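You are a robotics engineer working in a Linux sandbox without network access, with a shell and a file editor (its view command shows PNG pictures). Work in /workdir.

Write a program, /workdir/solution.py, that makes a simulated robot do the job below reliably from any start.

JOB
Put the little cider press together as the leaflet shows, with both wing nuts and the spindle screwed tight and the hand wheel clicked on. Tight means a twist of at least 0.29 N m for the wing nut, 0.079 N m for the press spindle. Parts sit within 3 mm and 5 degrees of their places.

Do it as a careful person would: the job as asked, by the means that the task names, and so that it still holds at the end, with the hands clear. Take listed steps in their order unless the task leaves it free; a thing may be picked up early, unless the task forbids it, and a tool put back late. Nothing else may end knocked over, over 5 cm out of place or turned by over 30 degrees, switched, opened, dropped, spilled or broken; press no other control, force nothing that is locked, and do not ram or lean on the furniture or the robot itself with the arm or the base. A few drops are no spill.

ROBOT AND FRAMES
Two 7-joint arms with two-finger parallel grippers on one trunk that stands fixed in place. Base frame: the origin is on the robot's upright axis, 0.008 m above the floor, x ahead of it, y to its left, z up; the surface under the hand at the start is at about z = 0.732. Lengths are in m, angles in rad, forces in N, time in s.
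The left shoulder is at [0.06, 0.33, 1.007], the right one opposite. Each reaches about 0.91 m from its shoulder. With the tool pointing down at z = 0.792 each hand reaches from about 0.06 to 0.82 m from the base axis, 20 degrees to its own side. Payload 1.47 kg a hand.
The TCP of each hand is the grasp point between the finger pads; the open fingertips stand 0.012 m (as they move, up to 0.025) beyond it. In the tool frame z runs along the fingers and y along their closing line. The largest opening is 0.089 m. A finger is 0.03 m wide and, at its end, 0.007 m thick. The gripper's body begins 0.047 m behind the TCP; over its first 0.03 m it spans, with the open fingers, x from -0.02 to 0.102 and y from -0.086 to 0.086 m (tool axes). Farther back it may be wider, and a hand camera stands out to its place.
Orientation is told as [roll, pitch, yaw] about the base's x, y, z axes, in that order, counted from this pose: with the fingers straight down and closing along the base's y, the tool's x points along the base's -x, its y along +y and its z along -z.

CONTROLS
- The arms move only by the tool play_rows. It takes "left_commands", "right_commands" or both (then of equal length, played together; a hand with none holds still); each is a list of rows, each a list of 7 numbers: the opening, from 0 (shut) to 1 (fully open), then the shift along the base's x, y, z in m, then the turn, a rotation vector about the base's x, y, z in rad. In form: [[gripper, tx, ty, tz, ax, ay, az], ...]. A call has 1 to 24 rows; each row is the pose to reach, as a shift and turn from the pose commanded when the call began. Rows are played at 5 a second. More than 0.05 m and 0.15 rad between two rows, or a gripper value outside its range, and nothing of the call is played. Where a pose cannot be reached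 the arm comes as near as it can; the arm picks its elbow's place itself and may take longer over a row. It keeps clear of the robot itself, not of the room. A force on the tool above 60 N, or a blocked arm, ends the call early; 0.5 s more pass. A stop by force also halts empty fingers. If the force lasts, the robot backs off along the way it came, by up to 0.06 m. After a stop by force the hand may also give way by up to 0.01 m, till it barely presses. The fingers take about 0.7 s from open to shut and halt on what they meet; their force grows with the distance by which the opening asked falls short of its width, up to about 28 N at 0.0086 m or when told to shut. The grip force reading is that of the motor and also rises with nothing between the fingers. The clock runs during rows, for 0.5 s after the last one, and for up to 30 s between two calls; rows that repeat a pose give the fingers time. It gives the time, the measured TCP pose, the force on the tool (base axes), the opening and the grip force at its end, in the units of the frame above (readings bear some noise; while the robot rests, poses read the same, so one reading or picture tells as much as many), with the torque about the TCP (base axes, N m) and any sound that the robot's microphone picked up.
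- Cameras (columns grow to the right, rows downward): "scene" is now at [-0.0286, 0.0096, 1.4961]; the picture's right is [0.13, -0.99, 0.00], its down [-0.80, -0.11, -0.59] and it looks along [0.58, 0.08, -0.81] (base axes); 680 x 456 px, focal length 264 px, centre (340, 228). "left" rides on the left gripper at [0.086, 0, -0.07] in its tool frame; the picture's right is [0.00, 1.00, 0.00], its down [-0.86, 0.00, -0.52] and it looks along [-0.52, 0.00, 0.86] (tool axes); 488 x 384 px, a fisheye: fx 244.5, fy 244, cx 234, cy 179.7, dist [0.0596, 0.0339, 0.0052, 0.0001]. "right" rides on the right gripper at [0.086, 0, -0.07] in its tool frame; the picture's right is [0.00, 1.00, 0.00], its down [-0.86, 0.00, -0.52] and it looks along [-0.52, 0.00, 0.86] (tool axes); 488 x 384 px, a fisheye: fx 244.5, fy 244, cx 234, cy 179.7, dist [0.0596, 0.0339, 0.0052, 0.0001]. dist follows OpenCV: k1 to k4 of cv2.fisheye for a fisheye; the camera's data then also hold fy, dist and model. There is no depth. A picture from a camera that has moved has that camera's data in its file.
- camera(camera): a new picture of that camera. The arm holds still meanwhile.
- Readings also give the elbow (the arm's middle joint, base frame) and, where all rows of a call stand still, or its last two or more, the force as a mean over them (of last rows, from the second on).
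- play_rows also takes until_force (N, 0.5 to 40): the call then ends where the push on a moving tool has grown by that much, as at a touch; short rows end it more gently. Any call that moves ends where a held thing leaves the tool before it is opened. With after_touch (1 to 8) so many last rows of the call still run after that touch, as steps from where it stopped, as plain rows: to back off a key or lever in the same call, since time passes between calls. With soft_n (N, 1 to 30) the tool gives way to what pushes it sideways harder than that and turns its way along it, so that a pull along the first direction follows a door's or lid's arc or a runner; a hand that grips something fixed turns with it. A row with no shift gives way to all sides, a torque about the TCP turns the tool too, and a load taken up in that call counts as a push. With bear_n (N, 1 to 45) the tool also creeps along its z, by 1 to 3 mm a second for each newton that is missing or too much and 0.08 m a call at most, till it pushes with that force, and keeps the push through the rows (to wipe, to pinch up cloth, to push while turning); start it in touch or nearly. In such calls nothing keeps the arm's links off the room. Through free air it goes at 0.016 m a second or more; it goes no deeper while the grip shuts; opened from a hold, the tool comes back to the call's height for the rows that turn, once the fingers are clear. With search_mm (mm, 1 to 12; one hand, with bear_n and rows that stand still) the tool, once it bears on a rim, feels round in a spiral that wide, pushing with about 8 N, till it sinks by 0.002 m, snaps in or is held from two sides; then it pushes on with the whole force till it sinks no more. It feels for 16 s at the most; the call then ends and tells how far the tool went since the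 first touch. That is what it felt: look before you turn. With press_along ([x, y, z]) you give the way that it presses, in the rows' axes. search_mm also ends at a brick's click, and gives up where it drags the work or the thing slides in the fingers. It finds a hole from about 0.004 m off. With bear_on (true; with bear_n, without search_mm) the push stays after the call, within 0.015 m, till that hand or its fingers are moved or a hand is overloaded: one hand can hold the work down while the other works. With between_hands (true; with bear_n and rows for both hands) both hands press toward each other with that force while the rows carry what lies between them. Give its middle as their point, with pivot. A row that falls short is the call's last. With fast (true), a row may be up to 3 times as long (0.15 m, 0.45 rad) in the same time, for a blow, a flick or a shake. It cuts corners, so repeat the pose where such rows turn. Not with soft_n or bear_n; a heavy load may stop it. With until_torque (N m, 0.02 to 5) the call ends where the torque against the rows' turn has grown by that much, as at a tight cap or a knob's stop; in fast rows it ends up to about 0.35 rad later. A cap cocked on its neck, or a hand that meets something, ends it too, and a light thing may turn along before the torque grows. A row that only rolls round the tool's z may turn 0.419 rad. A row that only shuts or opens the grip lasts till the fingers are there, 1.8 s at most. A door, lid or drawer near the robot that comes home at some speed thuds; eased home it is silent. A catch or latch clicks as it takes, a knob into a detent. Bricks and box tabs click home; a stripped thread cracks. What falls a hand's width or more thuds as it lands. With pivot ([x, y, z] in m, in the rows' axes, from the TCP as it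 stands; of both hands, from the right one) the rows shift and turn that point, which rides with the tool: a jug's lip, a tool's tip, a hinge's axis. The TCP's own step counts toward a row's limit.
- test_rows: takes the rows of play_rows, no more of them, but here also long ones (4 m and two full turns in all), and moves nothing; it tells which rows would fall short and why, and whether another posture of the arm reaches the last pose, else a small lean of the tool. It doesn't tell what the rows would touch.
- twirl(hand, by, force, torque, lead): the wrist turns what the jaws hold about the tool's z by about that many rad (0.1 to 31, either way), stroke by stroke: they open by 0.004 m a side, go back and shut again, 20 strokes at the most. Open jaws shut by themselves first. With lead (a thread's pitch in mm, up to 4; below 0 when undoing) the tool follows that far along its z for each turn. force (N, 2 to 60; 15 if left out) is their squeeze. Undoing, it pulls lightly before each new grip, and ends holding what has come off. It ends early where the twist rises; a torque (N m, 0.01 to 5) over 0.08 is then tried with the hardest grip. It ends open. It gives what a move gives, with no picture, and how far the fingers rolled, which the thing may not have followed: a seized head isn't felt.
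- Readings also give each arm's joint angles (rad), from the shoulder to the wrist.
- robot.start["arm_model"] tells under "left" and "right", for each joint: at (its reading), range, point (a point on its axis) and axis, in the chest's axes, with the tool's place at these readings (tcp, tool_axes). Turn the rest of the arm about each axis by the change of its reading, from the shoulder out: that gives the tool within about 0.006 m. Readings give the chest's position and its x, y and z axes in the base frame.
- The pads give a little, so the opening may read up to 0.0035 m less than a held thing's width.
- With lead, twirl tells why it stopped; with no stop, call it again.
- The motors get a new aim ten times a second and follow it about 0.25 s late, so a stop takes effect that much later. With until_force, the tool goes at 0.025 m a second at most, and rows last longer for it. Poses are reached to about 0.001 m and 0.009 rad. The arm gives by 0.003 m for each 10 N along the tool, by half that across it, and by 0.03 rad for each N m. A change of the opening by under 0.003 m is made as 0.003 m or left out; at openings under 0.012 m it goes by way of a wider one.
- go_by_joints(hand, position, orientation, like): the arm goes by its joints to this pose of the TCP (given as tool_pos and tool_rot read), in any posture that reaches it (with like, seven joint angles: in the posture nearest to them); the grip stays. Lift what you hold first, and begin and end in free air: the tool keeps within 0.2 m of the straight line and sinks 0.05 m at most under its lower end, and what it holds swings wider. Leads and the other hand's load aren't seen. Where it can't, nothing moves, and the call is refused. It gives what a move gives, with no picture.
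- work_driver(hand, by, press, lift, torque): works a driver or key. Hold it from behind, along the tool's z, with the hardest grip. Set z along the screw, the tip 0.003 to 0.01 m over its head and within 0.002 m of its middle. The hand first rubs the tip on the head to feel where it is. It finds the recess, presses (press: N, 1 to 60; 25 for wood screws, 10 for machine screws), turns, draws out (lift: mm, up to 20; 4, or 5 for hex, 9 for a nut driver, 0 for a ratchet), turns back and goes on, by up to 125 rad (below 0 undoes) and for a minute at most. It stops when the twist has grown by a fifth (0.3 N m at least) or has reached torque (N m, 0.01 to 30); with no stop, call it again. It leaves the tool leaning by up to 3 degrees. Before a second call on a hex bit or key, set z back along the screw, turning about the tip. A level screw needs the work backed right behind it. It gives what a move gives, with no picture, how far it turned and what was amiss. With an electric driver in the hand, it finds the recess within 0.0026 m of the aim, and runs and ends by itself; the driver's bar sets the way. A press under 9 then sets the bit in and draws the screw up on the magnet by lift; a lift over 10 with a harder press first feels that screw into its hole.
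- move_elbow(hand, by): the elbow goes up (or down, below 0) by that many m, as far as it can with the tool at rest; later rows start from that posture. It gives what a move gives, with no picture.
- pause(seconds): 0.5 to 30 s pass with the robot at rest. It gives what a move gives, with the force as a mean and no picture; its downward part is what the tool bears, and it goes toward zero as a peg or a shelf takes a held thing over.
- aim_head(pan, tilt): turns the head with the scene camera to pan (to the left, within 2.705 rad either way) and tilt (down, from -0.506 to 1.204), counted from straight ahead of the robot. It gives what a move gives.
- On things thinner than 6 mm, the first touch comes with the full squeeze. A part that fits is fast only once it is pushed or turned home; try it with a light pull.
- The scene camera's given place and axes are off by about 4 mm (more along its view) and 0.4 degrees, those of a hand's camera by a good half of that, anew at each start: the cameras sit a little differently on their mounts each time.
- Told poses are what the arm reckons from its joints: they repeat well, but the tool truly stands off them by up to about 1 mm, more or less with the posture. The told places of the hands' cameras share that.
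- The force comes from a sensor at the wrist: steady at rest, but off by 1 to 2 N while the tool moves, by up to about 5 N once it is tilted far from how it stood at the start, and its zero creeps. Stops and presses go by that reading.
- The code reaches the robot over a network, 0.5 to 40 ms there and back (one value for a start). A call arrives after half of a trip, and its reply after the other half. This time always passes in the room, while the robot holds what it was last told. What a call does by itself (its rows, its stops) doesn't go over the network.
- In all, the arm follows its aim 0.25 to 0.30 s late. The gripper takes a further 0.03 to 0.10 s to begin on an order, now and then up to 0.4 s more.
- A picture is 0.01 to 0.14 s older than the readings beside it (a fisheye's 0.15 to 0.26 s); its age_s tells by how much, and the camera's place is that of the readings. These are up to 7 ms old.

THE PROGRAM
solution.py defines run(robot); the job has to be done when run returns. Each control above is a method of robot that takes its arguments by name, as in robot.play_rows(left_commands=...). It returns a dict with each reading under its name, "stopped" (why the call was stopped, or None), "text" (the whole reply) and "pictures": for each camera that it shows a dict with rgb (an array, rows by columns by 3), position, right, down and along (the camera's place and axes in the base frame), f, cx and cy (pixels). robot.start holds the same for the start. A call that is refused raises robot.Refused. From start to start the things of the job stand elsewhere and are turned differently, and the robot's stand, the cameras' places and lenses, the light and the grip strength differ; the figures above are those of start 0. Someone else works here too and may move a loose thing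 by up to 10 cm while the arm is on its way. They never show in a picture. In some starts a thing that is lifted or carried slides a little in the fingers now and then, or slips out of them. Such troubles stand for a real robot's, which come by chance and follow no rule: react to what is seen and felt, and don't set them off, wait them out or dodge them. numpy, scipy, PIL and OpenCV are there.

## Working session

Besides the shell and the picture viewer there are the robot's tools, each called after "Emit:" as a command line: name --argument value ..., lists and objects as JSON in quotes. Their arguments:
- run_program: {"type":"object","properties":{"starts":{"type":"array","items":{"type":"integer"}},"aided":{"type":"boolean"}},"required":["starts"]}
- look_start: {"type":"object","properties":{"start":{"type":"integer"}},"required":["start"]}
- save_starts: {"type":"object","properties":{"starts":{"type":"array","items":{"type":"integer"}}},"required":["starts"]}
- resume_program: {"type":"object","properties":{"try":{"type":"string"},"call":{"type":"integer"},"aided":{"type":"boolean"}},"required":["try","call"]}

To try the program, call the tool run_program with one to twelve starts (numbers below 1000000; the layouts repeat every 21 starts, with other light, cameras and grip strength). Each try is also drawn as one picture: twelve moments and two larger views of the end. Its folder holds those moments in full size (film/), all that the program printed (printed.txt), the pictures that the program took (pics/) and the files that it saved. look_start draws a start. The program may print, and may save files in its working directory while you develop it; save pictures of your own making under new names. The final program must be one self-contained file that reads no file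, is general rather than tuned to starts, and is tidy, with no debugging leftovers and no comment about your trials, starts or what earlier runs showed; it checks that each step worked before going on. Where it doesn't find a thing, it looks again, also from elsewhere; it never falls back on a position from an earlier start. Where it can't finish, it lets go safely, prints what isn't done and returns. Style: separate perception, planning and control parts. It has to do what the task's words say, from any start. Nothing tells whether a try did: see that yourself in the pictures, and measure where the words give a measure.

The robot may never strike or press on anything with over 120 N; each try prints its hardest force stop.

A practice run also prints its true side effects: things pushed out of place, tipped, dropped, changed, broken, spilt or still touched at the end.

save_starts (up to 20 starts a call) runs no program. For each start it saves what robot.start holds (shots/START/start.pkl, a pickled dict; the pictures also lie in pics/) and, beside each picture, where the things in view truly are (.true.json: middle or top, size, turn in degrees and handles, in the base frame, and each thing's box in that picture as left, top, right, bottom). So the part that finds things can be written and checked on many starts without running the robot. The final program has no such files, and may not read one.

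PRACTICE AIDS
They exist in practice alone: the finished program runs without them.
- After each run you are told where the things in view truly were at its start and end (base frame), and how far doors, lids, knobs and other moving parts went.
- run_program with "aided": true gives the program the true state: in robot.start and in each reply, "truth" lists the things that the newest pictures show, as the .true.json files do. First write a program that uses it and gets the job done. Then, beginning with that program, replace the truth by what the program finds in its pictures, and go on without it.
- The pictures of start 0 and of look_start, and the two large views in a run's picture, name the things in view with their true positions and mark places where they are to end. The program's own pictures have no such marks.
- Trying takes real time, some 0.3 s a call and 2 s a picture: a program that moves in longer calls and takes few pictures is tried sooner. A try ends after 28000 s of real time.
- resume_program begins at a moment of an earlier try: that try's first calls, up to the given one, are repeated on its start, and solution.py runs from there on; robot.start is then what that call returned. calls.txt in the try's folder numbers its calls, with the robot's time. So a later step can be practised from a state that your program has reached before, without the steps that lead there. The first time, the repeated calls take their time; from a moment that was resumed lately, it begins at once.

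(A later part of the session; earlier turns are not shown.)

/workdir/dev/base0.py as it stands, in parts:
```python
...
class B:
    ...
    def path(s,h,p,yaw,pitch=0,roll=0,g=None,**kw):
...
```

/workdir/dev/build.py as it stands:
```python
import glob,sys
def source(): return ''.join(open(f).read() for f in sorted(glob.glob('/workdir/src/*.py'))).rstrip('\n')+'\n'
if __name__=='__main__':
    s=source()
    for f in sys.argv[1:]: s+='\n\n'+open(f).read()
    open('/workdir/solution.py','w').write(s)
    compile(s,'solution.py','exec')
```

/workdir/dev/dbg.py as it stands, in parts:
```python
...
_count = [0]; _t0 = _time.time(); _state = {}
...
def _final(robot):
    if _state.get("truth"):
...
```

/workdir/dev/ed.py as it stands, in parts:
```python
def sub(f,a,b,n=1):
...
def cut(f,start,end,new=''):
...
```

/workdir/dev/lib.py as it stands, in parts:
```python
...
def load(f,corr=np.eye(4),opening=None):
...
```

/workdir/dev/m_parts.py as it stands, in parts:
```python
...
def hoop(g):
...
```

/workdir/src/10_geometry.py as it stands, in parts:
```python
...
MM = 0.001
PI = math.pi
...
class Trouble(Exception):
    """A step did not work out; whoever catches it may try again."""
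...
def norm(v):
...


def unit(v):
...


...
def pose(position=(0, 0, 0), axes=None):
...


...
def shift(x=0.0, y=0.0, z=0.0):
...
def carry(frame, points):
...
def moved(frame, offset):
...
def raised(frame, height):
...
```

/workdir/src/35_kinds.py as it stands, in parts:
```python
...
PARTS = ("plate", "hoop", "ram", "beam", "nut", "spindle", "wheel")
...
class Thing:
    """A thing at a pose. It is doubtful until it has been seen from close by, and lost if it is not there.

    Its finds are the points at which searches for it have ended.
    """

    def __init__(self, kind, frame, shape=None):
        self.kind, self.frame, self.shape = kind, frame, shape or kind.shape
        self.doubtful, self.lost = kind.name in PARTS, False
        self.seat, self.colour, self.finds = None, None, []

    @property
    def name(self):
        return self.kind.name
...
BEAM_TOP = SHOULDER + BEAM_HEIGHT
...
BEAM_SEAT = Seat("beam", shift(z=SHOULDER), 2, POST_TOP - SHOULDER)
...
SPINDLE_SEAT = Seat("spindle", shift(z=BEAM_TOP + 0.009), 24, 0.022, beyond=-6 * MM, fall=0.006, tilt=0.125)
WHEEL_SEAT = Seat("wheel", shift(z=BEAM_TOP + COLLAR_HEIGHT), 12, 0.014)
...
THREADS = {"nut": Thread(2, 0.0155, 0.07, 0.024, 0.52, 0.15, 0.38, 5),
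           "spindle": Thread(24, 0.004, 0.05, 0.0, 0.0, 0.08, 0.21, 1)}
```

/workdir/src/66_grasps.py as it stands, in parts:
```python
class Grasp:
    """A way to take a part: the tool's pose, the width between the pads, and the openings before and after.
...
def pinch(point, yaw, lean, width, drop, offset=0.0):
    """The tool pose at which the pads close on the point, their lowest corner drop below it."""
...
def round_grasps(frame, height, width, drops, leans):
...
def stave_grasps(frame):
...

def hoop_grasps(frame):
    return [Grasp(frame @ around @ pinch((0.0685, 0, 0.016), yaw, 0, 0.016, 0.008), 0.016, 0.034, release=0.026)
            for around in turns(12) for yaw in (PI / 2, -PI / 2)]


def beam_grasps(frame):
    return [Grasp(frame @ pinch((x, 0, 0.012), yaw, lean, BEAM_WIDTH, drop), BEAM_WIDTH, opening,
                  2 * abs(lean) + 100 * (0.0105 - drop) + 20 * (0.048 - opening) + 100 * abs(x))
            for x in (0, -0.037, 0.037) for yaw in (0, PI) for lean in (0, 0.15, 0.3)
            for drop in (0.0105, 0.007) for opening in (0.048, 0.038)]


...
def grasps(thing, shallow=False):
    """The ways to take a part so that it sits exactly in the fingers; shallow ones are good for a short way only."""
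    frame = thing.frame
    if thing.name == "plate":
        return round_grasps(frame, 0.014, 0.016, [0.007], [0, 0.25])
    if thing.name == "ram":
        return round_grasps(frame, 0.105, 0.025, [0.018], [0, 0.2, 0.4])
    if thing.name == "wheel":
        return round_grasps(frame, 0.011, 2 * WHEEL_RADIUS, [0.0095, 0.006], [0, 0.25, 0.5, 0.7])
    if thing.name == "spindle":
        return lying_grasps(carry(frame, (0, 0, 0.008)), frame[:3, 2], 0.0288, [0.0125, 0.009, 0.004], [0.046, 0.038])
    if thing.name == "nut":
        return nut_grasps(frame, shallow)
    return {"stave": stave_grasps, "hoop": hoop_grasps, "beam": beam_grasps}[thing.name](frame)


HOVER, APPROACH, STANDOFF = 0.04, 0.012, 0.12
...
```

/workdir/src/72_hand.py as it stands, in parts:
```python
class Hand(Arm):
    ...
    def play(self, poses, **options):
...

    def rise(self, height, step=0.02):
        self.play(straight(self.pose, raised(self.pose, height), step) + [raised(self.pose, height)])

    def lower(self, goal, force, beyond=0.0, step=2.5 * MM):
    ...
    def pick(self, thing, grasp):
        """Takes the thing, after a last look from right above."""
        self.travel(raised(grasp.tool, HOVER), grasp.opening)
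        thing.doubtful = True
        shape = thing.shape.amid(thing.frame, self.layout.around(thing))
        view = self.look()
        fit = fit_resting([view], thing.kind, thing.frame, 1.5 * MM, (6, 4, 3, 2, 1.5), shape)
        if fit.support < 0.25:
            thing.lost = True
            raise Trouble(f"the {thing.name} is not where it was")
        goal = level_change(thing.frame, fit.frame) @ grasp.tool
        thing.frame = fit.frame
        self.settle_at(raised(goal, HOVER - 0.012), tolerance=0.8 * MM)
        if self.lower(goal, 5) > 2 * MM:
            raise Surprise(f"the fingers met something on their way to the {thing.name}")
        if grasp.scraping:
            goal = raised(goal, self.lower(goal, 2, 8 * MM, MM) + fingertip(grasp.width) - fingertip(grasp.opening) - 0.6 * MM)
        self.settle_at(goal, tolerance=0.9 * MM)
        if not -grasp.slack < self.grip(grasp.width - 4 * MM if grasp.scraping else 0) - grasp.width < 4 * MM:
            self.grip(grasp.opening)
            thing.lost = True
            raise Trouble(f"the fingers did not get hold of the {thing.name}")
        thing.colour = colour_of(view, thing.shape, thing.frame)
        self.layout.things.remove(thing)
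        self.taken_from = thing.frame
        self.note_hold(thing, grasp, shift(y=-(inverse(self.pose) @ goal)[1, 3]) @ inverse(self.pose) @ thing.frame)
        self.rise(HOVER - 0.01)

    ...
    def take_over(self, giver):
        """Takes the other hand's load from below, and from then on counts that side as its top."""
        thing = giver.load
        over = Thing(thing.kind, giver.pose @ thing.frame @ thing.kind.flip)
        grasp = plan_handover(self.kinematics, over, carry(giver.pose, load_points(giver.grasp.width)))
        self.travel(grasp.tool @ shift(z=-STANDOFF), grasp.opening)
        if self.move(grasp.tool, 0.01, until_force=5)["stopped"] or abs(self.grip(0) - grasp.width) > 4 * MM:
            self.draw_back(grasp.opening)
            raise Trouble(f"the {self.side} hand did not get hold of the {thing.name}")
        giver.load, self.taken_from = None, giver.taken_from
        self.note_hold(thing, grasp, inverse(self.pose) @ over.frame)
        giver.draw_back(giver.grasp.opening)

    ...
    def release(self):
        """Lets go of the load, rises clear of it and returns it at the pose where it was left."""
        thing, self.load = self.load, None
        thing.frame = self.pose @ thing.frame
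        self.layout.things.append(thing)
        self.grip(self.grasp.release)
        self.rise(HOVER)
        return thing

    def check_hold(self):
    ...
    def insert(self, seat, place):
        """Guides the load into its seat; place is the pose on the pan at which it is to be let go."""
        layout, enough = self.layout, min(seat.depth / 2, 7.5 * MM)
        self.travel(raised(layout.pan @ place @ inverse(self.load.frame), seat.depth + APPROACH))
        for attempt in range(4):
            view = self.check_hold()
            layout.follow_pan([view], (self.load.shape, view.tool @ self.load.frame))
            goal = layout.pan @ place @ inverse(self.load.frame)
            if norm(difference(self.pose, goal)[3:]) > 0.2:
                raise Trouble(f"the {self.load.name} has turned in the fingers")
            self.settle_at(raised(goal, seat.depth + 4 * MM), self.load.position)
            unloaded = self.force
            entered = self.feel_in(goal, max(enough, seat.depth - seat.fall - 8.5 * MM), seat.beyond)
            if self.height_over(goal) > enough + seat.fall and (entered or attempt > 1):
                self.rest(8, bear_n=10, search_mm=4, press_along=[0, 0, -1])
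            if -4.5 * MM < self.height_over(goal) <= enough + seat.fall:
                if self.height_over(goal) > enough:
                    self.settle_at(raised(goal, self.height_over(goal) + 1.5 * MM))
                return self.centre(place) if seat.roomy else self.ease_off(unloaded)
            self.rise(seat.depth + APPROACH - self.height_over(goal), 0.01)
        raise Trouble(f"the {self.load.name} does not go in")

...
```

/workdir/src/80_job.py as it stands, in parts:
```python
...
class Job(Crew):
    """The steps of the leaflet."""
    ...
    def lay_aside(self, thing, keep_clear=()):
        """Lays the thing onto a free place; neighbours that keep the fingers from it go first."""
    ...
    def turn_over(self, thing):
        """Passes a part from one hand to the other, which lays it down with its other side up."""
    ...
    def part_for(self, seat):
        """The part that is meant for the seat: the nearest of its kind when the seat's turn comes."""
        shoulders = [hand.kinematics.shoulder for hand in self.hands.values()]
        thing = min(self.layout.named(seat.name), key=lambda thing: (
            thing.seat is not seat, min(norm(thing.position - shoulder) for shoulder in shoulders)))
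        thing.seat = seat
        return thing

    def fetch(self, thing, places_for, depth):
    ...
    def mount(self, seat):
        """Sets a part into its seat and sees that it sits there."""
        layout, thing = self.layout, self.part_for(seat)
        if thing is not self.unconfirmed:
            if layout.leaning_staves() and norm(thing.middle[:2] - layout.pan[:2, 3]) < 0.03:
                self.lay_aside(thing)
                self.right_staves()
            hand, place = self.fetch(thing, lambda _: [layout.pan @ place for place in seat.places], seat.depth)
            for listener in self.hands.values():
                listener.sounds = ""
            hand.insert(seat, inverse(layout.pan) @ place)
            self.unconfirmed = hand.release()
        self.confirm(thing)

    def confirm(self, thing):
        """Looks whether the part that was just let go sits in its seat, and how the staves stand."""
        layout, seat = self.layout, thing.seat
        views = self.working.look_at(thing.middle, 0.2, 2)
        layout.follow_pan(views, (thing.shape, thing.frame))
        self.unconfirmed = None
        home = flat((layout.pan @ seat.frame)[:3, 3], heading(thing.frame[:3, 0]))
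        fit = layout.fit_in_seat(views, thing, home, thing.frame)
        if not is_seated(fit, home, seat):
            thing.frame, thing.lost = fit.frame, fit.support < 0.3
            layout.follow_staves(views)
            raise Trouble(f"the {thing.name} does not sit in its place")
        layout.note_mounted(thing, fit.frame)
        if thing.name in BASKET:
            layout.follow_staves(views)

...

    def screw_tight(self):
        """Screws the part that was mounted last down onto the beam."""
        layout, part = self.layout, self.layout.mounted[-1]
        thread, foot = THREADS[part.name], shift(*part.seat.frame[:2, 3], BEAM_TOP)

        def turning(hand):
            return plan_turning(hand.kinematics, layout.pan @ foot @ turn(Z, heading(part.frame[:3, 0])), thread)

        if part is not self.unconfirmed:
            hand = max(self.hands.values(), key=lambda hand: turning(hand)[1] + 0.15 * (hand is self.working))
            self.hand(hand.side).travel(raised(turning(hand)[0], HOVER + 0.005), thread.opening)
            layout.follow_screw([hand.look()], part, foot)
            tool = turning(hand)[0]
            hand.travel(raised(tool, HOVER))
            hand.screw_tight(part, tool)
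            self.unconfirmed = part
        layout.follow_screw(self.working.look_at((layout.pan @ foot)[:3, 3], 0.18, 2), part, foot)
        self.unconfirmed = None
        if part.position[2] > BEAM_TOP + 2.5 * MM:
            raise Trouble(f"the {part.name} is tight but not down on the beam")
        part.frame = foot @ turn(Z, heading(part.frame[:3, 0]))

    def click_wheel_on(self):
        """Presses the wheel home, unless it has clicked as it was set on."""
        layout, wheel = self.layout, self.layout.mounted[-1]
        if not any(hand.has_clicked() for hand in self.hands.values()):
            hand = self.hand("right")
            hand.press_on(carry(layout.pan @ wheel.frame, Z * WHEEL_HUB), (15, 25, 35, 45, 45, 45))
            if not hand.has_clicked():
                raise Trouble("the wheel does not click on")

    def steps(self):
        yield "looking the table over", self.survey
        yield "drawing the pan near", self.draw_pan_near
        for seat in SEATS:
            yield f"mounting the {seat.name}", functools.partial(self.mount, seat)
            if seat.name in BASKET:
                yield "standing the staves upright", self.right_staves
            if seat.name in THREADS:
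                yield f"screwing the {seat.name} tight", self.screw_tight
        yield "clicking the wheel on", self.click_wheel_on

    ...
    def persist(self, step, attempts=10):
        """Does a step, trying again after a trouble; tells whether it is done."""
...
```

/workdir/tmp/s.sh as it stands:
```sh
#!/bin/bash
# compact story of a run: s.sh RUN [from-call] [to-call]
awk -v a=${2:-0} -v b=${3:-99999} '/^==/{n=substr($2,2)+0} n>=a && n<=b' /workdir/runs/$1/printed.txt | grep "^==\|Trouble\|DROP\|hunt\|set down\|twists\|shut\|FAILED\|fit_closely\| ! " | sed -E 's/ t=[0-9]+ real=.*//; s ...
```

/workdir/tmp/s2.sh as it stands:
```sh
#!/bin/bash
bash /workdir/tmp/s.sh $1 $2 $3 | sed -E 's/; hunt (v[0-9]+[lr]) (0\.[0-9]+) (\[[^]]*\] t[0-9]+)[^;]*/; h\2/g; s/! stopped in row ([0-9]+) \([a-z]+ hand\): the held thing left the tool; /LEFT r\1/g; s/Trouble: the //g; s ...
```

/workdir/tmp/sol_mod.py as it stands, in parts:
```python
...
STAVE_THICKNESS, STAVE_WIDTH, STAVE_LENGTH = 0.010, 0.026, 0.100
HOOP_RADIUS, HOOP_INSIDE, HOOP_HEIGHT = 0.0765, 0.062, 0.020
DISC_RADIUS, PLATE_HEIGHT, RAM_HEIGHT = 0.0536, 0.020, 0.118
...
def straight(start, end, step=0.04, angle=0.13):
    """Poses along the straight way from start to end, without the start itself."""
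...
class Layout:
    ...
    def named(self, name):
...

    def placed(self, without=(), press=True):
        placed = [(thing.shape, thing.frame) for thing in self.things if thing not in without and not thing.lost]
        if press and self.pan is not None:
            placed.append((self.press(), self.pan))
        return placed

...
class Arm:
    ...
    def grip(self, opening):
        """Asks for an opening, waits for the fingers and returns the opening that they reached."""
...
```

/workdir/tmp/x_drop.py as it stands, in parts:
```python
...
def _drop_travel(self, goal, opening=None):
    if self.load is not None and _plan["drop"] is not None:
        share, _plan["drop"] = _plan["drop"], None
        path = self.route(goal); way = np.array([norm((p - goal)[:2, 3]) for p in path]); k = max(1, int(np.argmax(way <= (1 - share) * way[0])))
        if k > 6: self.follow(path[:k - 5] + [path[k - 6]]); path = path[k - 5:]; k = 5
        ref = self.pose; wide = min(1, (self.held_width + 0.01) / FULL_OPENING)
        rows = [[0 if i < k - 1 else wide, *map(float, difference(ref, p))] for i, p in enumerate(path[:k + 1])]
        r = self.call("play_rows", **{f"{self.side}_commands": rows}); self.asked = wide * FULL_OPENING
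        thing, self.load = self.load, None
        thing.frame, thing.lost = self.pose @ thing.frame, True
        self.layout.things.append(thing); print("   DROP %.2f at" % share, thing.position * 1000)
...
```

```bash
cd /workdir && cat dev/ed.py && cp -r src tmp/src_043 && cat > tmp/e.py <<'EOF'
import sys; sys.path.insert(0,'dev')
from ed import *
sub('35_kinds', '''    Its finds are the points at which searches for it have ended.
    """
''', '''    Its finds are the points at which searches for it have ended. A part that has fallen may be
    inverted; pictures do not show that, so its pose takes whichever side is up for its top.
    """
''')
sub('35_kinds', '''        self.doubtful, self.lost = kind.name in PARTS, False
''', '''        self.doubtful, self.lost, self.fallen, self.inverted = kind.name in PARTS, False, False, False
''')
sub('30_models', 'HOOP_RADIUS, HOOP_INSIDE, HOOP_HEIGHT = 0.0765, 0.062, 0.020', 'HOOP_RADIUS, HOOP_INSIDE, HOOP_HEIGHT, HOOP_SKIRT = 0.0765, 0.062, 0.020, 0.005')
cut('66_grasps', 'def hoop_grasps', 'def beam_grasps', '''def hoop_grasps(frame, radius, width):
    return [Grasp(frame @ around @ pinch((radius, 0, 0.016), yaw, 0, width, 0.008), width, 0.034, release=0.026)
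            for around in turns(12) for yaw in (PI / 2, -PI / 2)]


''')
sub('66_grasps', '''    if thing.name == "spindle":
        return lying''', '''    if thing.name == "hoop":
        return hoop_grasps(frame, 0.074, HOOP_SKIRT) if thing.inverted else hoop_grasps(frame, 0.0685, 0.016)
    if thing.name == "spindle" and thing.tilt < 0.3:
        return round_grasps(frame, 0.012, 0.0288, [0.0105], [1.15, 1.3, 1.45])
    if thing.name == "spindle":
        return lying''')
sub('66_grasps', '''    return {"stave": stave_grasps, "hoop": hoop_grasps, "beam": beam_grasps}[thing.name](frame)''', '''    return beam_grasps(frame) if thing.name == "beam" else stave_grasps(frame)''')
sub('72_hand', 'thing.frame, thing.lost = self.pose @ thing.frame, True', 'thing.frame, thing.lost, thing.fallen = self.pose @ thing.frame, True, True')
sub('72_hand', '''            self.grip(grasp.opening)
            thing.lost = True
''', '''            if thing.name == "hoop":
                thing.inverted = abs(self.opening - HOOP_SKIRT) < 2 * MM
            self.grip(grasp.opening)
            thing.lost = True
''')
sub('72_hand', 'giver.load, self.taken_from = None, giver.taken_from', 'giver.load, self.taken_from, thing.inverted = None, giver.taken_from, False')
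sub('72_hand', '''        """Lets go of the load, rises clear of it and returns it at the pose where it was left."""''', '''        """Lets go of the load, slides up and away along the pads and returns it at the pose where it was left."""''')
sub('72_hand', '''        self.grip(self.grasp.release)
        self.rise(HOVER)
''', '''        self.grip(self.grasp.release)
        across = self.pose[:3, 1]
        self.rise(HOVER, way=unit(Z - across[2] * across))
''')
sub('72_hand', '''    def rise(self, height, step=0.02):
        self.play(straight(self.pose, raised(self.pose, height), step) + [raised(self.pose, height)])
''', '''    def rise(self, height, step=0.02, way=Z):
        goal = moved(self.pose, height * way)
        self.play(straight(self.pose, goal, step) + [goal])
''')
sub('72_hand', '''        raise Trouble(f"the {self.load.name} does not go in")''', '''        self.load.inverted = seat is WHEEL_SEAT
        raise Trouble(f"the {self.load.name} does not go in")''')
sub('64_layout', '''    def placed(self''', '''    def note_loose(self, part):
        if part in self.mounted:
            self.mounted.remove(part)
            self.things.append(part)
            part.frame = self.pan @ part.frame

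    def placed(self''')
sub('80_job', '''        thing = min(self.layout.named(seat.name), key=lambda thing: (
            thing.seat is not seat, min(norm(thing.position - shoulder) for shoulder in shoulders)))
        thing.seat = seat
        return thing
''', '''        options = [part for part in self.layout.mounted if part.seat is seat] or self.layout.named(seat.name)
        thing = min(options, key=lambda thing: (
            thing.seat is not seat, min(norm(thing.position - shoulder) for shoulder in shoulders)))
        thing.seat = seat
        return thing
''')
sub('80_job', '''        if thing is not self.unconfirmed:
            if layout.leaning''', '''        if thing in layout.mounted:
            return
        if thing is not self.unconfirmed:
            if thing.inverted:
                self.turn_over(thing)
            if layout.leaning''')
sub('80_job', '''    def confirm(self, thing):''', '''    def try_beam(self):
        """Tries a beam that has fallen with the spindle, which sinks right through its thread if it is inverted."""
        layout, beam, spindle = self.layout, self.part_for(BEAM_SEAT), self.part_for(SPINDLE_SEAT)
        if norm(spindle.position - carry(layout.pan, Z * BEAM_TOP)) < 4.5 * MM:
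            beam.inverted = True
            self.lay_aside(spindle)
        if beam.inverted:
            layout.note_loose(beam)
        if beam.fallen:
            self.mount(BEAM_SEAT)
            self.mount(SPINDLE_SEAT)

    def confirm(self, thing):''')
sub('80_job', '''    def screw_tight(self):
        """Screws the part that was mounted last down onto the beam."""
        layout, part = self.layout, self.layout.mounted[-1]
        thread, foot = THREADS[part.name], shift(*part.seat.frame[:2, 3], BEAM_TOP)
''', '''    def screw_tight(self, seat):
        """Screws the part in the seat down onto the beam."""
        layout, part = self.layout, self.part_for(seat)
        thread, foot = THREADS[part.name], shift(*seat.frame[:2, 3], BEAM_TOP)
''')
sub('80_job', 'layout, wheel = self.layout, self.layout.mounted[-1]', 'layout, wheel = self.layout, self.part_for(WHEEL_SEAT)')
sub('80_job', '''            if seat.name in THREADS:
                yield f"screwing the {seat.name} tight", self.screw_tight
''', '''            if seat is BEAM_SEAT:
                yield "trying the beam", self.try_beam
            if seat.name in THREADS:
                yield f"screwing the {seat.name} tight", functools.partial(self.screw_tight, seat)
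''')
EOF
python3 tmp/e.py && cat > tmp/x.py <<'EOF'
def run(robot):
    job = Job(robot); steps = list(job.steps()); k = int(abs(robot.start["right_tool_pos"][0]) * 1e4 + robot.start["pictures"]["scene"]["rgb"].sum()) % 4
    def flip(name):
        thing = job.layout.named(name)[0]; print("== #%d flip %s" % (_count[0], name))
        if name == "hoop":
            _T = Thing.__init__
            def init(self, *a): _T(self, *a); self.inverted = True
            Thing.__init__ = init
            try: job.turn_over(thing)
            finally: Thing.__init__ = _T
        else: job.turn_over(thing)
        thing.fallen = True
    for label, step in steps:
        if "stave" in label or "screwing the nut" in label and k % 2: continue
        if label == "mounting the hoop":
            job.persist(lambda: flip("hoop"), 2); hoop = job.layout.named("hoop")[0]
            def again():
                if hoop.inverted: job.turn_over(hoop)
                job.lay_aside(hoop)
            print("== #%d hoop again" % _count[0], job.persist(again, 3)); continue
        if label in ("mounting the wheel", "mounting the beam"): job.persist(lambda: flip(label.split()[-1]), 2)
        if not job.persist(step, 4): print("FAILED", label); break
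    job.persist(job.withdraw); _final(robot)
EOF
sed -i 's/thing.frame, thing.lost = self.pose @ thing.frame, True/thing.frame, thing.lost, thing.fallen = self.pose @ thing.frame, True, True/' tmp/x_drop.py; cp tmp/x.py tmp/x_flip.py
python3 dev/build.py dev/dbg.py tmp/x.py && python3 -c "import solution"
```

```text
def sub(f,a,b,n=1):
    s=open(f).read(); assert s.count(a)>=1,(f,a); open(f,'w').write(s.replace(a,b) if n==0 else s.replace(a,b,n))
def cut(f,start,end,new=''):
    s=open(f).read(); a=s.index(start); b=s.index(end,a+1) if end else len(s); open(f,'w').write(s[:a]+new+s[b:])Traceback (most recent call last):
  File "/workdir/tmp/e.py", line 3, in <module>
    sub('35_kinds', '''    Its finds are the points at which searches for it have ended.
    ~~~^^^^^^^^^^^^^^^^^^^^^^^^^^^^^^^^^^^^^^^^^^^^^^^^^^^^^^^^^^^^^^^^^^^^^^^^^^^^^^^^^
        """
        ^^^
    ...<2 lines>...
        """
        ^^^
    ''')
    ^^^^
  File "/workdir/dev/ed.py", line 2, in sub
    s=open(f).read(); assert s.count(a)>=1,(f,a); open(f,'w').write(s.replace(a,b) if n==0 else s.replace(a,b,n))
      ~~~~^^^
FileNotFoundError: [Errno 2] No such file or directory: '35_kinds'
```

```bash
cd /workdir && cat > dev/ed.py <<'EOF'
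def _p(f): return f if '.' in f else '/workdir/src/%s.py' % f
def sub(f,a,b,n=1):
    f=_p(f); s=open(f).read(); assert s.count(a)>=1,(f,a); open(f,'w').write(s.replace(a,b) if n==0 else s.replace(a,b,n))
def cut(f,start,end,new=''):
    f=_p(f); s=open(f).read(); a=s.index(start); b=s.index(end,a+1) if end else len(s); open(f,'w').write(s[:a]+new+s[b:])
EOF
python3 tmp/e.py && cat > tmp/x.py <<'EOF'
def run(robot):
    job = Job(robot); steps = list(job.steps()); k = int(abs(robot.start["right_tool_pos"][0]) * 1e4 + robot.start["pictures"]["scene"]["rgb"].sum()) % 4
    def flip(name):
        thing = job.layout.named(name)[0]; print("== #%d flip %s" % (_count[0], name))
        if name == "hoop":
            _T = Thing.__init__
            def init(self, *a): _T(self, *a); self.inverted = True
            Thing.__init__ = init
            try: job.turn_over(thing)
            finally: Thing.__init__ = _T
        else: job.turn_over(thing)
        thing.fallen = True
    for label, step in steps:
        if "stave" in label or "screwing the nut" in label and k % 2: continue
        if label == "mounting the hoop":
            job.persist(lambda: flip("hoop"), 2); hoop = job.layout.named("hoop")[0]
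            def again():
                if hoop.inverted: job.turn_over(hoop)
                job.lay_aside(hoop)
            print("== #%d hoop again" % _count[0], job.persist(again, 3)); continue
        if label in ("mounting the wheel", "mounting the beam"): job.persist(lambda: flip(label.split()[-1]), 2)
        if not job.persist(step, 4): print("FAILED", label); break
    job.persist(job.withdraw); _final(robot)
EOF
cp tmp/x.py tmp/x_flip.py; python3 dev/build.py dev/dbg.py tmp/x.py && python3 -c "import solution" && grep -c inverted solution.py
```

```text
12
```

Emit:
run_program --starts '[105,107,116,117,110,112]' --aided true

```text
start 105: the program ran to its end; ended at 1782 s after 903 calls; force stops 0; side effects: none; picture: runs/044_start105/film.png
truly, at the start (base frame, m): press pan middle [0.57, 0.1, 0.838], turned -85.0 degrees; oak stave middle [0.651, 0.557, 0.792], turned -95.0 degrees; oak stave middle [0.707, 0.552, 0.792], turned -95.0 degrees; oak stave middle [0.647, 0.515, 0.792], turned -95.0 degrees; oak stave middle [0.703, 0.51, 0.792], turned -95.0 degrees; oak stave middle [0.644, 0.473, 0.792], turned -95.0 degrees; oak stave middle [0.699, 0.468, 0.792], turned -95.0 degrees; oak stave middle [0.64, 0.432, 0.792], turned -95.0 degrees; oak stave middle [0.696, 0.426, 0.792], turned -95.0 degrees; oak stave middle [0.636, 0.39, 0.792], turned -95.0 degrees; oak stave middle [0.692, 0.385, 0.792], turned -95.0 degrees; oak stave middle [0.632, 0.348, 0.792], turned -95.0 degrees; oak stave middle [0.688, 0.343, 0.792], turned -95.0 degrees; drain plate middle [0.441, 0.566, 0.742], turned 25.0 degrees; basket hoop middle [0.328, 0.343, 0.742], turned 34.0 degrees; press ram middle [0.634, -0.101, 0.791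], turned -87.0 degrees
truly, at the end (base frame, m): press pan middle [0.489, 0.084, 0.838], turned -84.0 degrees; oak stave middle [0.651, 0.557, 0.792], turned -95.0 degrees; oak stave middle [0.707, 0.552, 0.792], turned -95.0 degrees; oak stave middle [0.647, 0.515, 0.792], turned -95.0 degrees; oak stave middle [0.703, 0.51, 0.792], turned -95.0 degrees; oak stave middle [0.644, 0.473, 0.792], turned -95.0 degrees; oak stave middle [0.699, 0.468, 0.792], turned -95.0 degrees; oak stave middle [0.64, 0.432, 0.792], turned -95.0 degrees; oak stave middle [0.696, 0.426, 0.792], turned -95.0 degrees; oak stave middle [0.636, 0.39, 0.792], turned -95.0 degrees; oak stave middle [0.692, 0.385, 0.792], turned -95.0 degrees; oak stave middle [0.632, 0.348, 0.792], turned -95.0 degrees; oak stave middle [0.688, 0.343, 0.792], turned -95.0 degrees; basket hoop middle [0.481, 0.361, 0.742], turned -53.0 degrees; press ram middle [0.499, 0.085, 0.827], turned -81.0 degrees; press crossbar middle [0.5, 0.084, 0.921], turned 96.0 degrees
 -0.5  1. ] [-0.4  0.   0. ]
== #894 clicking the wheel on t=1760 real=1596
   #896 lower 3N left -1.2 dxy [0.5 0.1] F [-1.   0.   0.1]
   #899 r ! heard: snap
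FINAL [] 0 plate [-0.8 -0.4 40. ] 0 hoop [-276.3    9.5   10. ] 0 ram [ 0.1 -1.5 95. ] 0
..........................................................................................................................................................................................................................................................................................................................................................................................................................................................................................................................................................................................................................................................................................................................................................................................................................................................................................................................................................................................................................................................................................................................................................................................................................................................................................................................................................................................................................................................................................................................................................................................................................................................................................................................................................................................................................................................................................................................................................................................................................................................................................................................................................................................................................................................................................................................................

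start 107: the program ran to its end; ended at 2494 s after 1213 calls; force stops 0; side effects: none; picture: runs/044_start107/film.png
truly, at the start (base frame, m): press pan middle [0.628, 0.007, 0.848], turned -83.0 degrees; oak stave middle [0.672, 0.403, 0.802], turned -85.0 degrees; oak stave middle [0.727, 0.407, 0.802], turned -85.0 degrees; oak stave middle [0.675, 0.361, 0.802], turned -85.0 degrees; oak stave middle [0.731, 0.365, 0.802], turned -85.0 degrees; oak stave middle [0.679, 0.319, 0.802], turned -85.0 degrees; oak stave middle [0.734, 0.324, 0.802], turned -85.0 degrees; oak stave middle [0.682, 0.277, 0.802], turned -85.0 degrees; oak stave middle [0.738, 0.282, 0.802], turned -85.0 degrees; oak stave middle [0.685, 0.235, 0.802], turned -85.0 degrees; oak stave middle [0.741, 0.24, 0.802], turned -85.0 degrees; oak stave middle [0.689, 0.193, 0.802], turned -85.0 degrees; oak stave middle [0.745, 0.198, 0.802], turned -85.0 degrees; drain plate middle [0.456, 0.429, 0.752], turned 179.0 degrees; basket hoop middle [0.502, 0.236, 0.752], turned 83.0 degrees; press ram middle [0.674, -0.19, 0.801], turned -177.0 degrees
truly, at the end (base frame, m): press pan middle [0.496, 0.018, 0.848], turned -81.0 degrees; oak stave middle [0.672, 0.403, 0.802], turned -85.0 degrees; oak stave middle [0.727, 0.407, 0.802], turned -85.0 degrees; oak stave middle [0.675, 0.361, 0.802], turned -85.0 degrees; oak stave middle [0.731, 0.365, 0.802], turned -85.0 degrees; oak stave middle [0.679, 0.319, 0.802], turned -85.0 degrees; oak stave middle [0.734, 0.324, 0.802], turned -85.0 degrees; oak stave middle [0.682, 0.277, 0.802], turned -85.0 degrees; oak stave middle [0.738, 0.282, 0.802], turned -85.0 degrees; oak stave middle [0.685, 0.235, 0.802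], turned -85.0 degrees; oak stave middle [0.741, 0.24, 0.802], turned -85.0 degrees; oak stave middle [0.689, 0.193, 0.802], turned -85.0 degrees; oak stave middle [0.745, 0.198, 0.802], turned -85.0 degrees; basket hoop middle [0.608, -0.208, 0.752], turned 132.0 degrees; press ram middle [0.507, 0.02, 0.837], turned -168.0 degrees; press crossbar middle [0.507, 0.021, 0.931], turned 99.0 degrees
 0.5 0.8] [ 0.4  0.5 -0. ]
== #1204 clicking the wheel on t=2472 real=2235
   #1206 lower 3N left -0.3 dxy [0.3 0.4] F [-0.4  0.1  1.1]
   #1209 r ! heard: snap
FINAL [] 0 plate [-0.3 -0.3 40. ] 0 hoop [240.7  63.8  10. ] 180 ram [-0.3 -0.3 95. ] 0
.....................................................................................................................................................................................................................................................................................................................................................................................................................................................................................................................................................................................................................................................................................................................................................................................................................................................................................................................................................................................................................................................................................................................................................................................................................................................................................................................................................................................................................................................................................................................................................................................................................................................................................................................................................................................................................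.....................................................................................................................................................................................................................................................................................................................................................................................................................................................................................................................

start 116: the program ran to its end; ended at 1733 s after 866 calls; force stops 0; side effects: none; picture: runs/044_start116/film.png
truly, at the start (base frame, m): press pan middle [0.672, 0.052, 0.856], turned -91.0 degrees; oak stave middle [0.64, 0.467, 0.81], turned -74.0 degrees; oak stave middle [0.694, 0.482, 0.81], turned -74.0 degrees; oak stave middle [0.651, 0.426, 0.81], turned -74.0 degrees; oak stave middle [0.705, 0.442, 0.81], turned -74.0 degrees; oak stave middle [0.663, 0.386, 0.81], turned -74.0 degrees; oak stave middle [0.717, 0.401, 0.81], turned -74.0 degrees; oak stave middle [0.675, 0.346, 0.81], turned -74.0 degrees; oak stave middle [0.728, 0.361, 0.81], turned -74.0 degrees; oak stave middle [0.686, 0.305, 0.81], turned -74.0 degrees; oak stave middle [0.74, 0.321, 0.81], turned -74.0 degrees; oak stave middle [0.698, 0.265, 0.81], turned -74.0 degrees; oak stave middle [0.751, 0.28, 0.81], turned -74.0 degrees; drain plate middle [0.478, 0.49, 0.76], turned -110.0 degrees; basket hoop middle [0.492, 0.288, 0.76], turned -8.0 degrees; press ram middle [0.677, -0.172, 0.809], turned -84.0 degrees
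truly, at the end (base frame, m): press pan middle [0.454, 0.049, 0.856], turned -91.0 degrees; oak stave middle [0.64, 0.467, 0.81], turned -74.0 degrees; oak stave middle [0.694, 0.482, 0.81], turned -74.0 degrees; oak stave middle [0.651, 0.426, 0.81], turned -74.0 degrees; oak stave middle [0.705, 0.442, 0.81], turned -74.0 degrees; oak stave middle [0.663, 0.386, 0.81], turned -74.0 degrees; oak stave middle [0.717, 0.401, 0.81], turned -74.0 degrees; oak stave middle [0.675, 0.346, 0.81], turned -74.0 degrees; oak stave middle [0.728, 0.361, 0.81], turned -74.0 degrees; oak stave middle [0.686, 0.305, 0.81], turned -74.0 degrees; oak stave middle [0.74, 0.321, 0.81], turned -74.0 degrees; oak stave middle [0.698, 0.265, 0.81], turned -74.0 degrees; oak stave middle [0.751, 0.28, 0.81], turned -74.0 degrees; basket hoop middle [0.48, 0.36, 0.76], turned -170.0 degrees; press ram middle [0.465, 0.048, 0.845], turned -85.0 degrees; press crossbar middle [0.466, 0.048, 0.939], turned -91.0 degrees
-0.1] [-0.2  0.4  0. ]
== #860 clicking the wheel on t=1718 real=1578
   #862 lower 3N left -0.4 dxy [0.2 0.3] F [-0.3  0.   0.4]
   #863 r ! heard: snap
FINAL [] 0 hoop [-311.4    9.1   10. ] 0 ram [ 0.8 -0.5 95. ] 0 crossbar [  0.8   0.5 189. ] 0
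..........................................................................................................................................................................................................................................................................................................................................................................................................................................................................................................................................................................................................................................................................................................................................................................................................................................................................................................................................................................................................................................................................................................................................................................................................................................................................................................................................................................................................................................................................................................................................................................................................................................................................................................................................................................................................................................................................................................................................................................................................................................................................................................................................................................................................................................................................................................................................

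start 117: the program ran to its end; ended at 2196 s after 1072 calls; force stops 0; side effects: none; picture: runs/044_start117/film.png
truly, at the start (base frame, m): press pan middle [0.683, 0.095, 0.842], turned -83.0 degrees; oak stave middle [0.688, 0.487, 0.796], turned -81.0 degrees; oak stave middle [0.743, 0.495, 0.796], turned -81.0 degrees; oak stave middle [0.695, 0.445, 0.796], turned -81.0 degrees; oak stave middle [0.75, 0.454, 0.796], turned -81.0 degrees; oak stave middle [0.701, 0.404, 0.796], turned -81.0 degrees; oak stave middle [0.757, 0.413, 0.796], turned -81.0 degrees; oak stave middle [0.708, 0.362, 0.796], turned -81.0 degrees; oak stave middle [0.763, 0.371, 0.796], turned -81.0 degrees; oak stave middle [0.715, 0.321, 0.796], turned -81.0 degrees; oak stave middle [0.77, 0.33, 0.796], turned -81.0 degrees; oak stave middle [0.721, 0.279, 0.796], turned -81.0 degrees; oak stave middle [0.777, 0.288, 0.796], turned -81.0 degrees; drain plate middle [0.475, 0.541, 0.746], turned -10.0 degrees; basket hoop middle [0.557, 0.365, 0.747], turned -78.0 degrees; press ram middle [0.715, -0.108, 0.795], turned -76.0 degrees
truly, at the end (base frame, m): press pan middle [0.45, 0.059, 0.842], turned -87.0 degrees; oak stave middle [0.688, 0.487, 0.796], turned -81.0 degrees; oak stave middle [0.743, 0.495, 0.796], turned -81.0 degrees; oak stave middle [0.695, 0.445, 0.796], turned -81.0 degrees; oak stave middle [0.75, 0.454, 0.796], turned -81.0 degrees; oak stave middle [0.701, 0.404, 0.796], turned -81.0 degrees; oak stave middle [0.757, 0.413, 0.796], turned -81.0 degrees; oak stave middle [0.708, 0.362, 0.796], turned -81.0 degrees; oak stave middle [0.763, 0.371, 0.796], turned -81.0 degrees; oak stave middle [0.715, 0.321, 0.796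], turned -81.0 degrees; oak stave middle [0.77, 0.33, 0.796], turned -81.0 degrees; oak stave middle [0.721, 0.279, 0.796], turned -81.0 degrees; oak stave middle [0.777, 0.288, 0.796], turned -81.0 degrees; basket hoop middle [0.481, 0.36, 0.747], turned 64.0 degrees; press ram middle [0.461, 0.06, 0.831], turned -74.0 degrees; press crossbar middle [0.461, 0.06, 0.925], turned 93.0 degrees
 [-0.2 -0.4  0. ]
== #1065 clicking the wheel on t=2179 real=2039
   #1067 lower 3N left -0.9 dxy [ 0.  -0.2] F [ 0.1  0.6 -0.9]
   #1068 r ! heard: snap
FINAL [] 0 hoop [-299.    35.2   11. ] 0 ram [-0.4 -0.5 95. ] 0 crossbar [ -0.4  -0.5 189. ] 0
...........................................................................................................................................................................................................................................................................................................................................................................................................................................................................................................................................................................................................................................................................................................................................................................................................................................................................................................................................................................................................................................................................................................................................................................................................................................................................................................................................................................................................................................................................................................................................................................................................................................................................................................................................................................................................................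...............................................................................................................................................................................................................................................................................................................................................................................................................................................................................................................

start 110: the program ran to its end; ended at 1874 s after 946 calls; force stops 0; side effects: none; picture: runs/044_start110/film.png
truly, at the start (base frame, m): press pan middle [0.653, 0.019, 0.84], turned -82.0 degrees; oak stave middle [0.629, 0.418, 0.794], turned -67.0 degrees; oak stave middle [0.681, 0.44, 0.794], turned -67.0 degrees; oak stave middle [0.646, 0.379, 0.794], turned -67.0 degrees; oak stave middle [0.697, 0.401, 0.794], turned -67.0 degrees; oak stave middle [0.662, 0.34, 0.794], turned -67.0 degrees; oak stave middle [0.714, 0.362, 0.794], turned -67.0 degrees; oak stave middle [0.678, 0.302, 0.794], turned -67.0 degrees; oak stave middle [0.73, 0.323, 0.794], turned -67.0 degrees; oak stave middle [0.695, 0.263, 0.794], turned -67.0 degrees; oak stave middle [0.746, 0.285, 0.794], turned -67.0 degrees; oak stave middle [0.711, 0.224, 0.794], turned -67.0 degrees; oak stave middle [0.762, 0.246, 0.794], turned -67.0 degrees; drain plate middle [0.361, 0.418, 0.744], turned 26.0 degrees; basket hoop middle [0.393, 0.194, 0.744], turned 97.0 degrees; press ram middle [0.717, -0.175, 0.793], turned -80.0 degrees
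truly, at the end (base frame, m): press pan middle [0.542, 0.039, 0.84], turned -82.0 degrees; oak stave middle [0.629, 0.418, 0.794], turned -67.0 degrees; oak stave middle [0.681, 0.44, 0.794], turned -67.0 degrees; oak stave middle [0.646, 0.379, 0.794], turned -67.0 degrees; oak stave middle [0.697, 0.401, 0.794], turned -67.0 degrees; oak stave middle [0.662, 0.34, 0.794], turned -67.0 degrees; oak stave middle [0.714, 0.362, 0.794], turned -67.0 degrees; oak stave middle [0.678, 0.302, 0.794], turned -67.0 degrees; oak stave middle [0.73, 0.323, 0.794], turned -67.0 degrees; oak stave middle [0.695, 0.263, 0.794], turned -67.0 degrees; oak stave middle [0.746, 0.285, 0.794], turned -67.0 degrees; oak stave middle [0.711, 0.224, 0.794], turned -67.0 degrees; oak stave middle [0.762, 0.246, 0.794], turned -67.0 degrees; basket hoop middle [0.481, 0.359, 0.744], turned -105.0 degrees; press ram middle [0.554, 0.04, 0.829], turned -72.0 degrees; press crossbar middle [0.553, 0.039, 0.923], turned 97.0 degrees
 0.4] [ 0.5 -0.3  0. ]
== #939 clicking the wheel on t=1856 real=1682
   #941 lower 3N left -0.2 dxy [0.4 0.3] F [ 0.2  0.4 -0.3]
   #943 r ! heard: snap
FINAL [] 0 hoop [-325.4  -27.4   10. ] 0 ram [ 0.7  0.5 95. ] 0 crossbar [  1.5  -0.6 189. ] 0
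..........................................................................................................................................................................................................................................................................................................................................................................................................................................................................................................................................................................................................................................................................................................................................................................................................................................................................................................................................................................................................................................................................................................................................................................................................................................................................................................................................................................................................................................................................................................................................................................................................................................................................................................................................................................................................................................................................................................................................................................................................................................................................................................................................................................................................................................................................................................................................

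start 112: the program ran to its end; ended at 2172 s after 938 calls; force stops 0; side effects: none; picture: runs/044_start112/film.png
truly, at the start (base frame, m): press pan middle [0.601, 0.14, 0.848], turned -87.0 degrees; oak stave middle [0.68, 0.531, 0.802], turned -96.0 degrees; oak stave middle [0.735, 0.525, 0.802], turned -96.0 degrees; oak stave middle [0.675, 0.489, 0.802], turned -96.0 degrees; oak stave middle [0.731, 0.483, 0.802], turned -96.0 degrees; oak stave middle [0.67, 0.448, 0.802], turned -96.0 degrees; oak stave middle [0.726, 0.442, 0.802], turned -96.0 degrees; oak stave middle [0.666, 0.406, 0.802], turned -96.0 degrees; oak stave middle [0.721, 0.4, 0.802], turned -96.0 degrees; oak stave middle [0.661, 0.364, 0.802], turned -96.0 degrees; oak stave middle [0.717, 0.358, 0.802], turned -96.0 degrees; oak stave middle [0.656, 0.323, 0.802], turned -96.0 degrees; oak stave middle [0.712, 0.316, 0.802], turned -96.0 degrees; drain plate middle [0.522, 0.624, 0.752], turned -9.0 degrees; basket hoop middle [0.497, 0.401, 0.752], turned -55.0 degrees; press ram middle [0.634, -0.059, 0.801], turned -92.0 degrees
truly, at the end (base frame, m): press pan middle [0.432, 0.078, 0.848], turned -90.0 degrees; oak stave middle [0.68, 0.531, 0.802], turned -96.0 degrees; oak stave middle [0.735, 0.525, 0.802], turned -96.0 degrees; oak stave middle [0.675, 0.489, 0.802], turned -96.0 degrees; oak stave middle [0.731, 0.483, 0.802], turned -96.0 degrees; oak stave middle [0.67, 0.448, 0.802], turned -96.0 degrees; oak stave middle [0.726, 0.442, 0.802], turned -96.0 degrees; oak stave middle [0.666, 0.406, 0.802], turned -96.0 degrees; oak stave middle [0.721, 0.4, 0.802], turned -96.0 degrees; oak stave middle [0.661, 0.364, 0.802], turned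 -96.0 degrees; oak stave middle [0.717, 0.358, 0.802], turned -96.0 degrees; oak stave middle [0.656, 0.323, 0.802], turned -96.0 degrees; oak stave middle [0.712, 0.316, 0.802], turned -96.0 degrees; basket hoop middle [0.482, 0.36, 0.752], turned 38.0 degrees; press ram middle [0.444, 0.078, 0.837], turned -91.0 degrees; press crossbar middle [0.443, 0.078, 0.931], turned -90.0 degrees
 S1 S1 S0 S2 S0 S2 S2 S3 S2 S1 S2 S1 S3 S2 S1 S0 S2 S1 S1 S2 S-1 S2 tilt 0.4
Trouble: the spindle does not get tight.
FAILED screwing the spindle tight
FINAL [] 0 hoop [-282.    38.5   10. ] 0 ram [ 0.   0.5 95. ] 0 crossbar [  0.   -0.5 189. ] 180
...............................................................................................................................................................................................................................................................................................................................................................................................................................................................................................................................................................................................................................................................................................................................................................................................................................................................................................................................................................................................................................................................................................................................................................................................................................................................................................................................................................................................................................................................................................................................................................................................................................................................................................................................................................................................................................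...........................................................................................................................................................................................................................................................................................................................................................................................................................................................................................................
```

```bash
cd /workdir && for s in 112 107; do echo "=== $s"; bash tmp/s2.sh 044_start$s 95 1300 | cut -c1-900 | grep -v "screwing the nut" ; done
```

```text
=== 112

== #132 flip hoop; v0136l 0.85 [496.3 401.8 741.1]; #151 shut 14.9/0; #161 shut 4.8/91; #173 down [690 -390 740.4]; v0176r 0.51 [689.3 -390.8 738.7]; #186 shut 4.8/0;fingers did not get hold of the hoop.; h0.64; h0.66; v0198r 0.48 [694.8 -385.2 740.3]; #210 shut 4.8/1; #216 shut 14.9/90; #237 down [480 360 740.4]; v0240l 0.87 [480 361.4 740.7]; #251 shut 14.4/0; #259 down [480 360 740.4]
== #173 hoop again True
== #259 ram; v0263r 0.81 [632.8 -59 741.6]; #273 shut 25.9/0
== #293 flip beam; v0295r 0.78 [431 -207.5 742.3]; #305 shut 30.0/0; #313 shut 30.0/82; #329 down [480 540 740.4]
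== #329 beam; v0332l 0.78 [480.1 539.7 741.6]; #342 shut 30.0/0
== #356 trying the beam; v0361r 0.50 [635.6 -253 764 ]; #372 shut 28.3/0
== #388 nut; v0392r 0.66 [792.5 -205.9 749.8]; #403 shut 43.2/26; #413 down [450 -300 749.4]; v0417r 0.69 [453.2 -302.4 750.3]; #429 shut 44.9/0; #438 down [480 -300 743.7]; v0442r 0.57 [481.5 -298.3 742.5]; #453 shut 46.1/17
== #467 nut; v0471r 0.72 [772.7 -83 750.7]; #483 shut 46.1/26
== #525 spindle
== #525 screwing the spindle tight; twists S../0.4;spindle does not get tight.
== #629 screwing the spindle tight; twists S../0.3;spindle does not get tight.
== #730 screwing the spindle tight; twists S../0.1;spindle does not get tight.
== #834 screwing the spindle tight; twists S../0.4;spindle does not get tight.;FAILED screwing the spindle tight
=== 107

== #125 hoop again False
== #318 ram; v0321r 0.64 [672.7 -189 741.4]; #331 shut 26.0/0
== #353 flip beam; v0355r 0.75 [512.8 -328.9 741.6]; #367 shut 30.0/0; #376 shut 30.0/90; #387 down [480 360 741.6]
== #387 beam; v0390l 0.81 [480.7 360 742.1]; #405 shut 30.0/0
== #422 trying the beam; v0428r 0.42 [685.2 -522.8 753.5]; #441 shut 28.3/0;spindle does not sit in its place.
== #454 trying the beam; v0457l 0.62 [507 19.6 940.5]; #470 shut 28.8/81; #484 down [480 -300 755.9]; v0491l 0.72 [507.2 20.9 922.6]; #502 shut 30.0/0; #509 shut 30.0/82; #521 down [390 -360 741.6]; v0524r 0.72 [390.7 -359.8 742 ]; #539 shut 30.0/0; v0562r 0.39 [482.4 -298 753.6]; #574 shut 28.3/0
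== #590 nut; v0594r 0.57 [697.1 -330.7 759.7]; #607 shut 12.9/9; #616 down [480 -330 746.2]; v0620r 0.54 [479.9 -335.3 742.3]; #635 shut 45.9/17
== #729 nut; v0733r 0.53 [815.5 -430.3 750.5]; #744 shut 12.0/17; #752 down [480 -300 750.6]; v0759r 0.53 [479.8 -300.4 750.7]; #771 shut 44.8/0; #780 down [480 -330 744.9]; v0784r 0.48 [479.5 -331.2 741.1]; #797 shut 45.6/9
== #892 spindle
== #892 screwing the spindle tight; twists S.. 7 7 7 7 9 67/0.5
== #966 flip wheel; v0970r 0.61 [871.9 -246.7 741.9]; #985 shut 55.2/40; #995 shut 55.7/90; #1005 down [480 360 741.6]
== #1005 wheel; v1009l 0.65 [481.1 359.1 743.8]; #1020 shut 55.7/1;wheel does not go in.; #1134 down [480 360 741.6]
== #1134 wheel; v1138l 0.63 [481 360.4 743.9]; #1151 shut 55.7/2; #1160 shut 56.0/92; #1171 down [480 -360 741.6]; v1175r 0.75 [480.5 -359.7 742 ]; #1186 shut 55.7/1
== #1204 clicking the wheel on; #1209  snap
```

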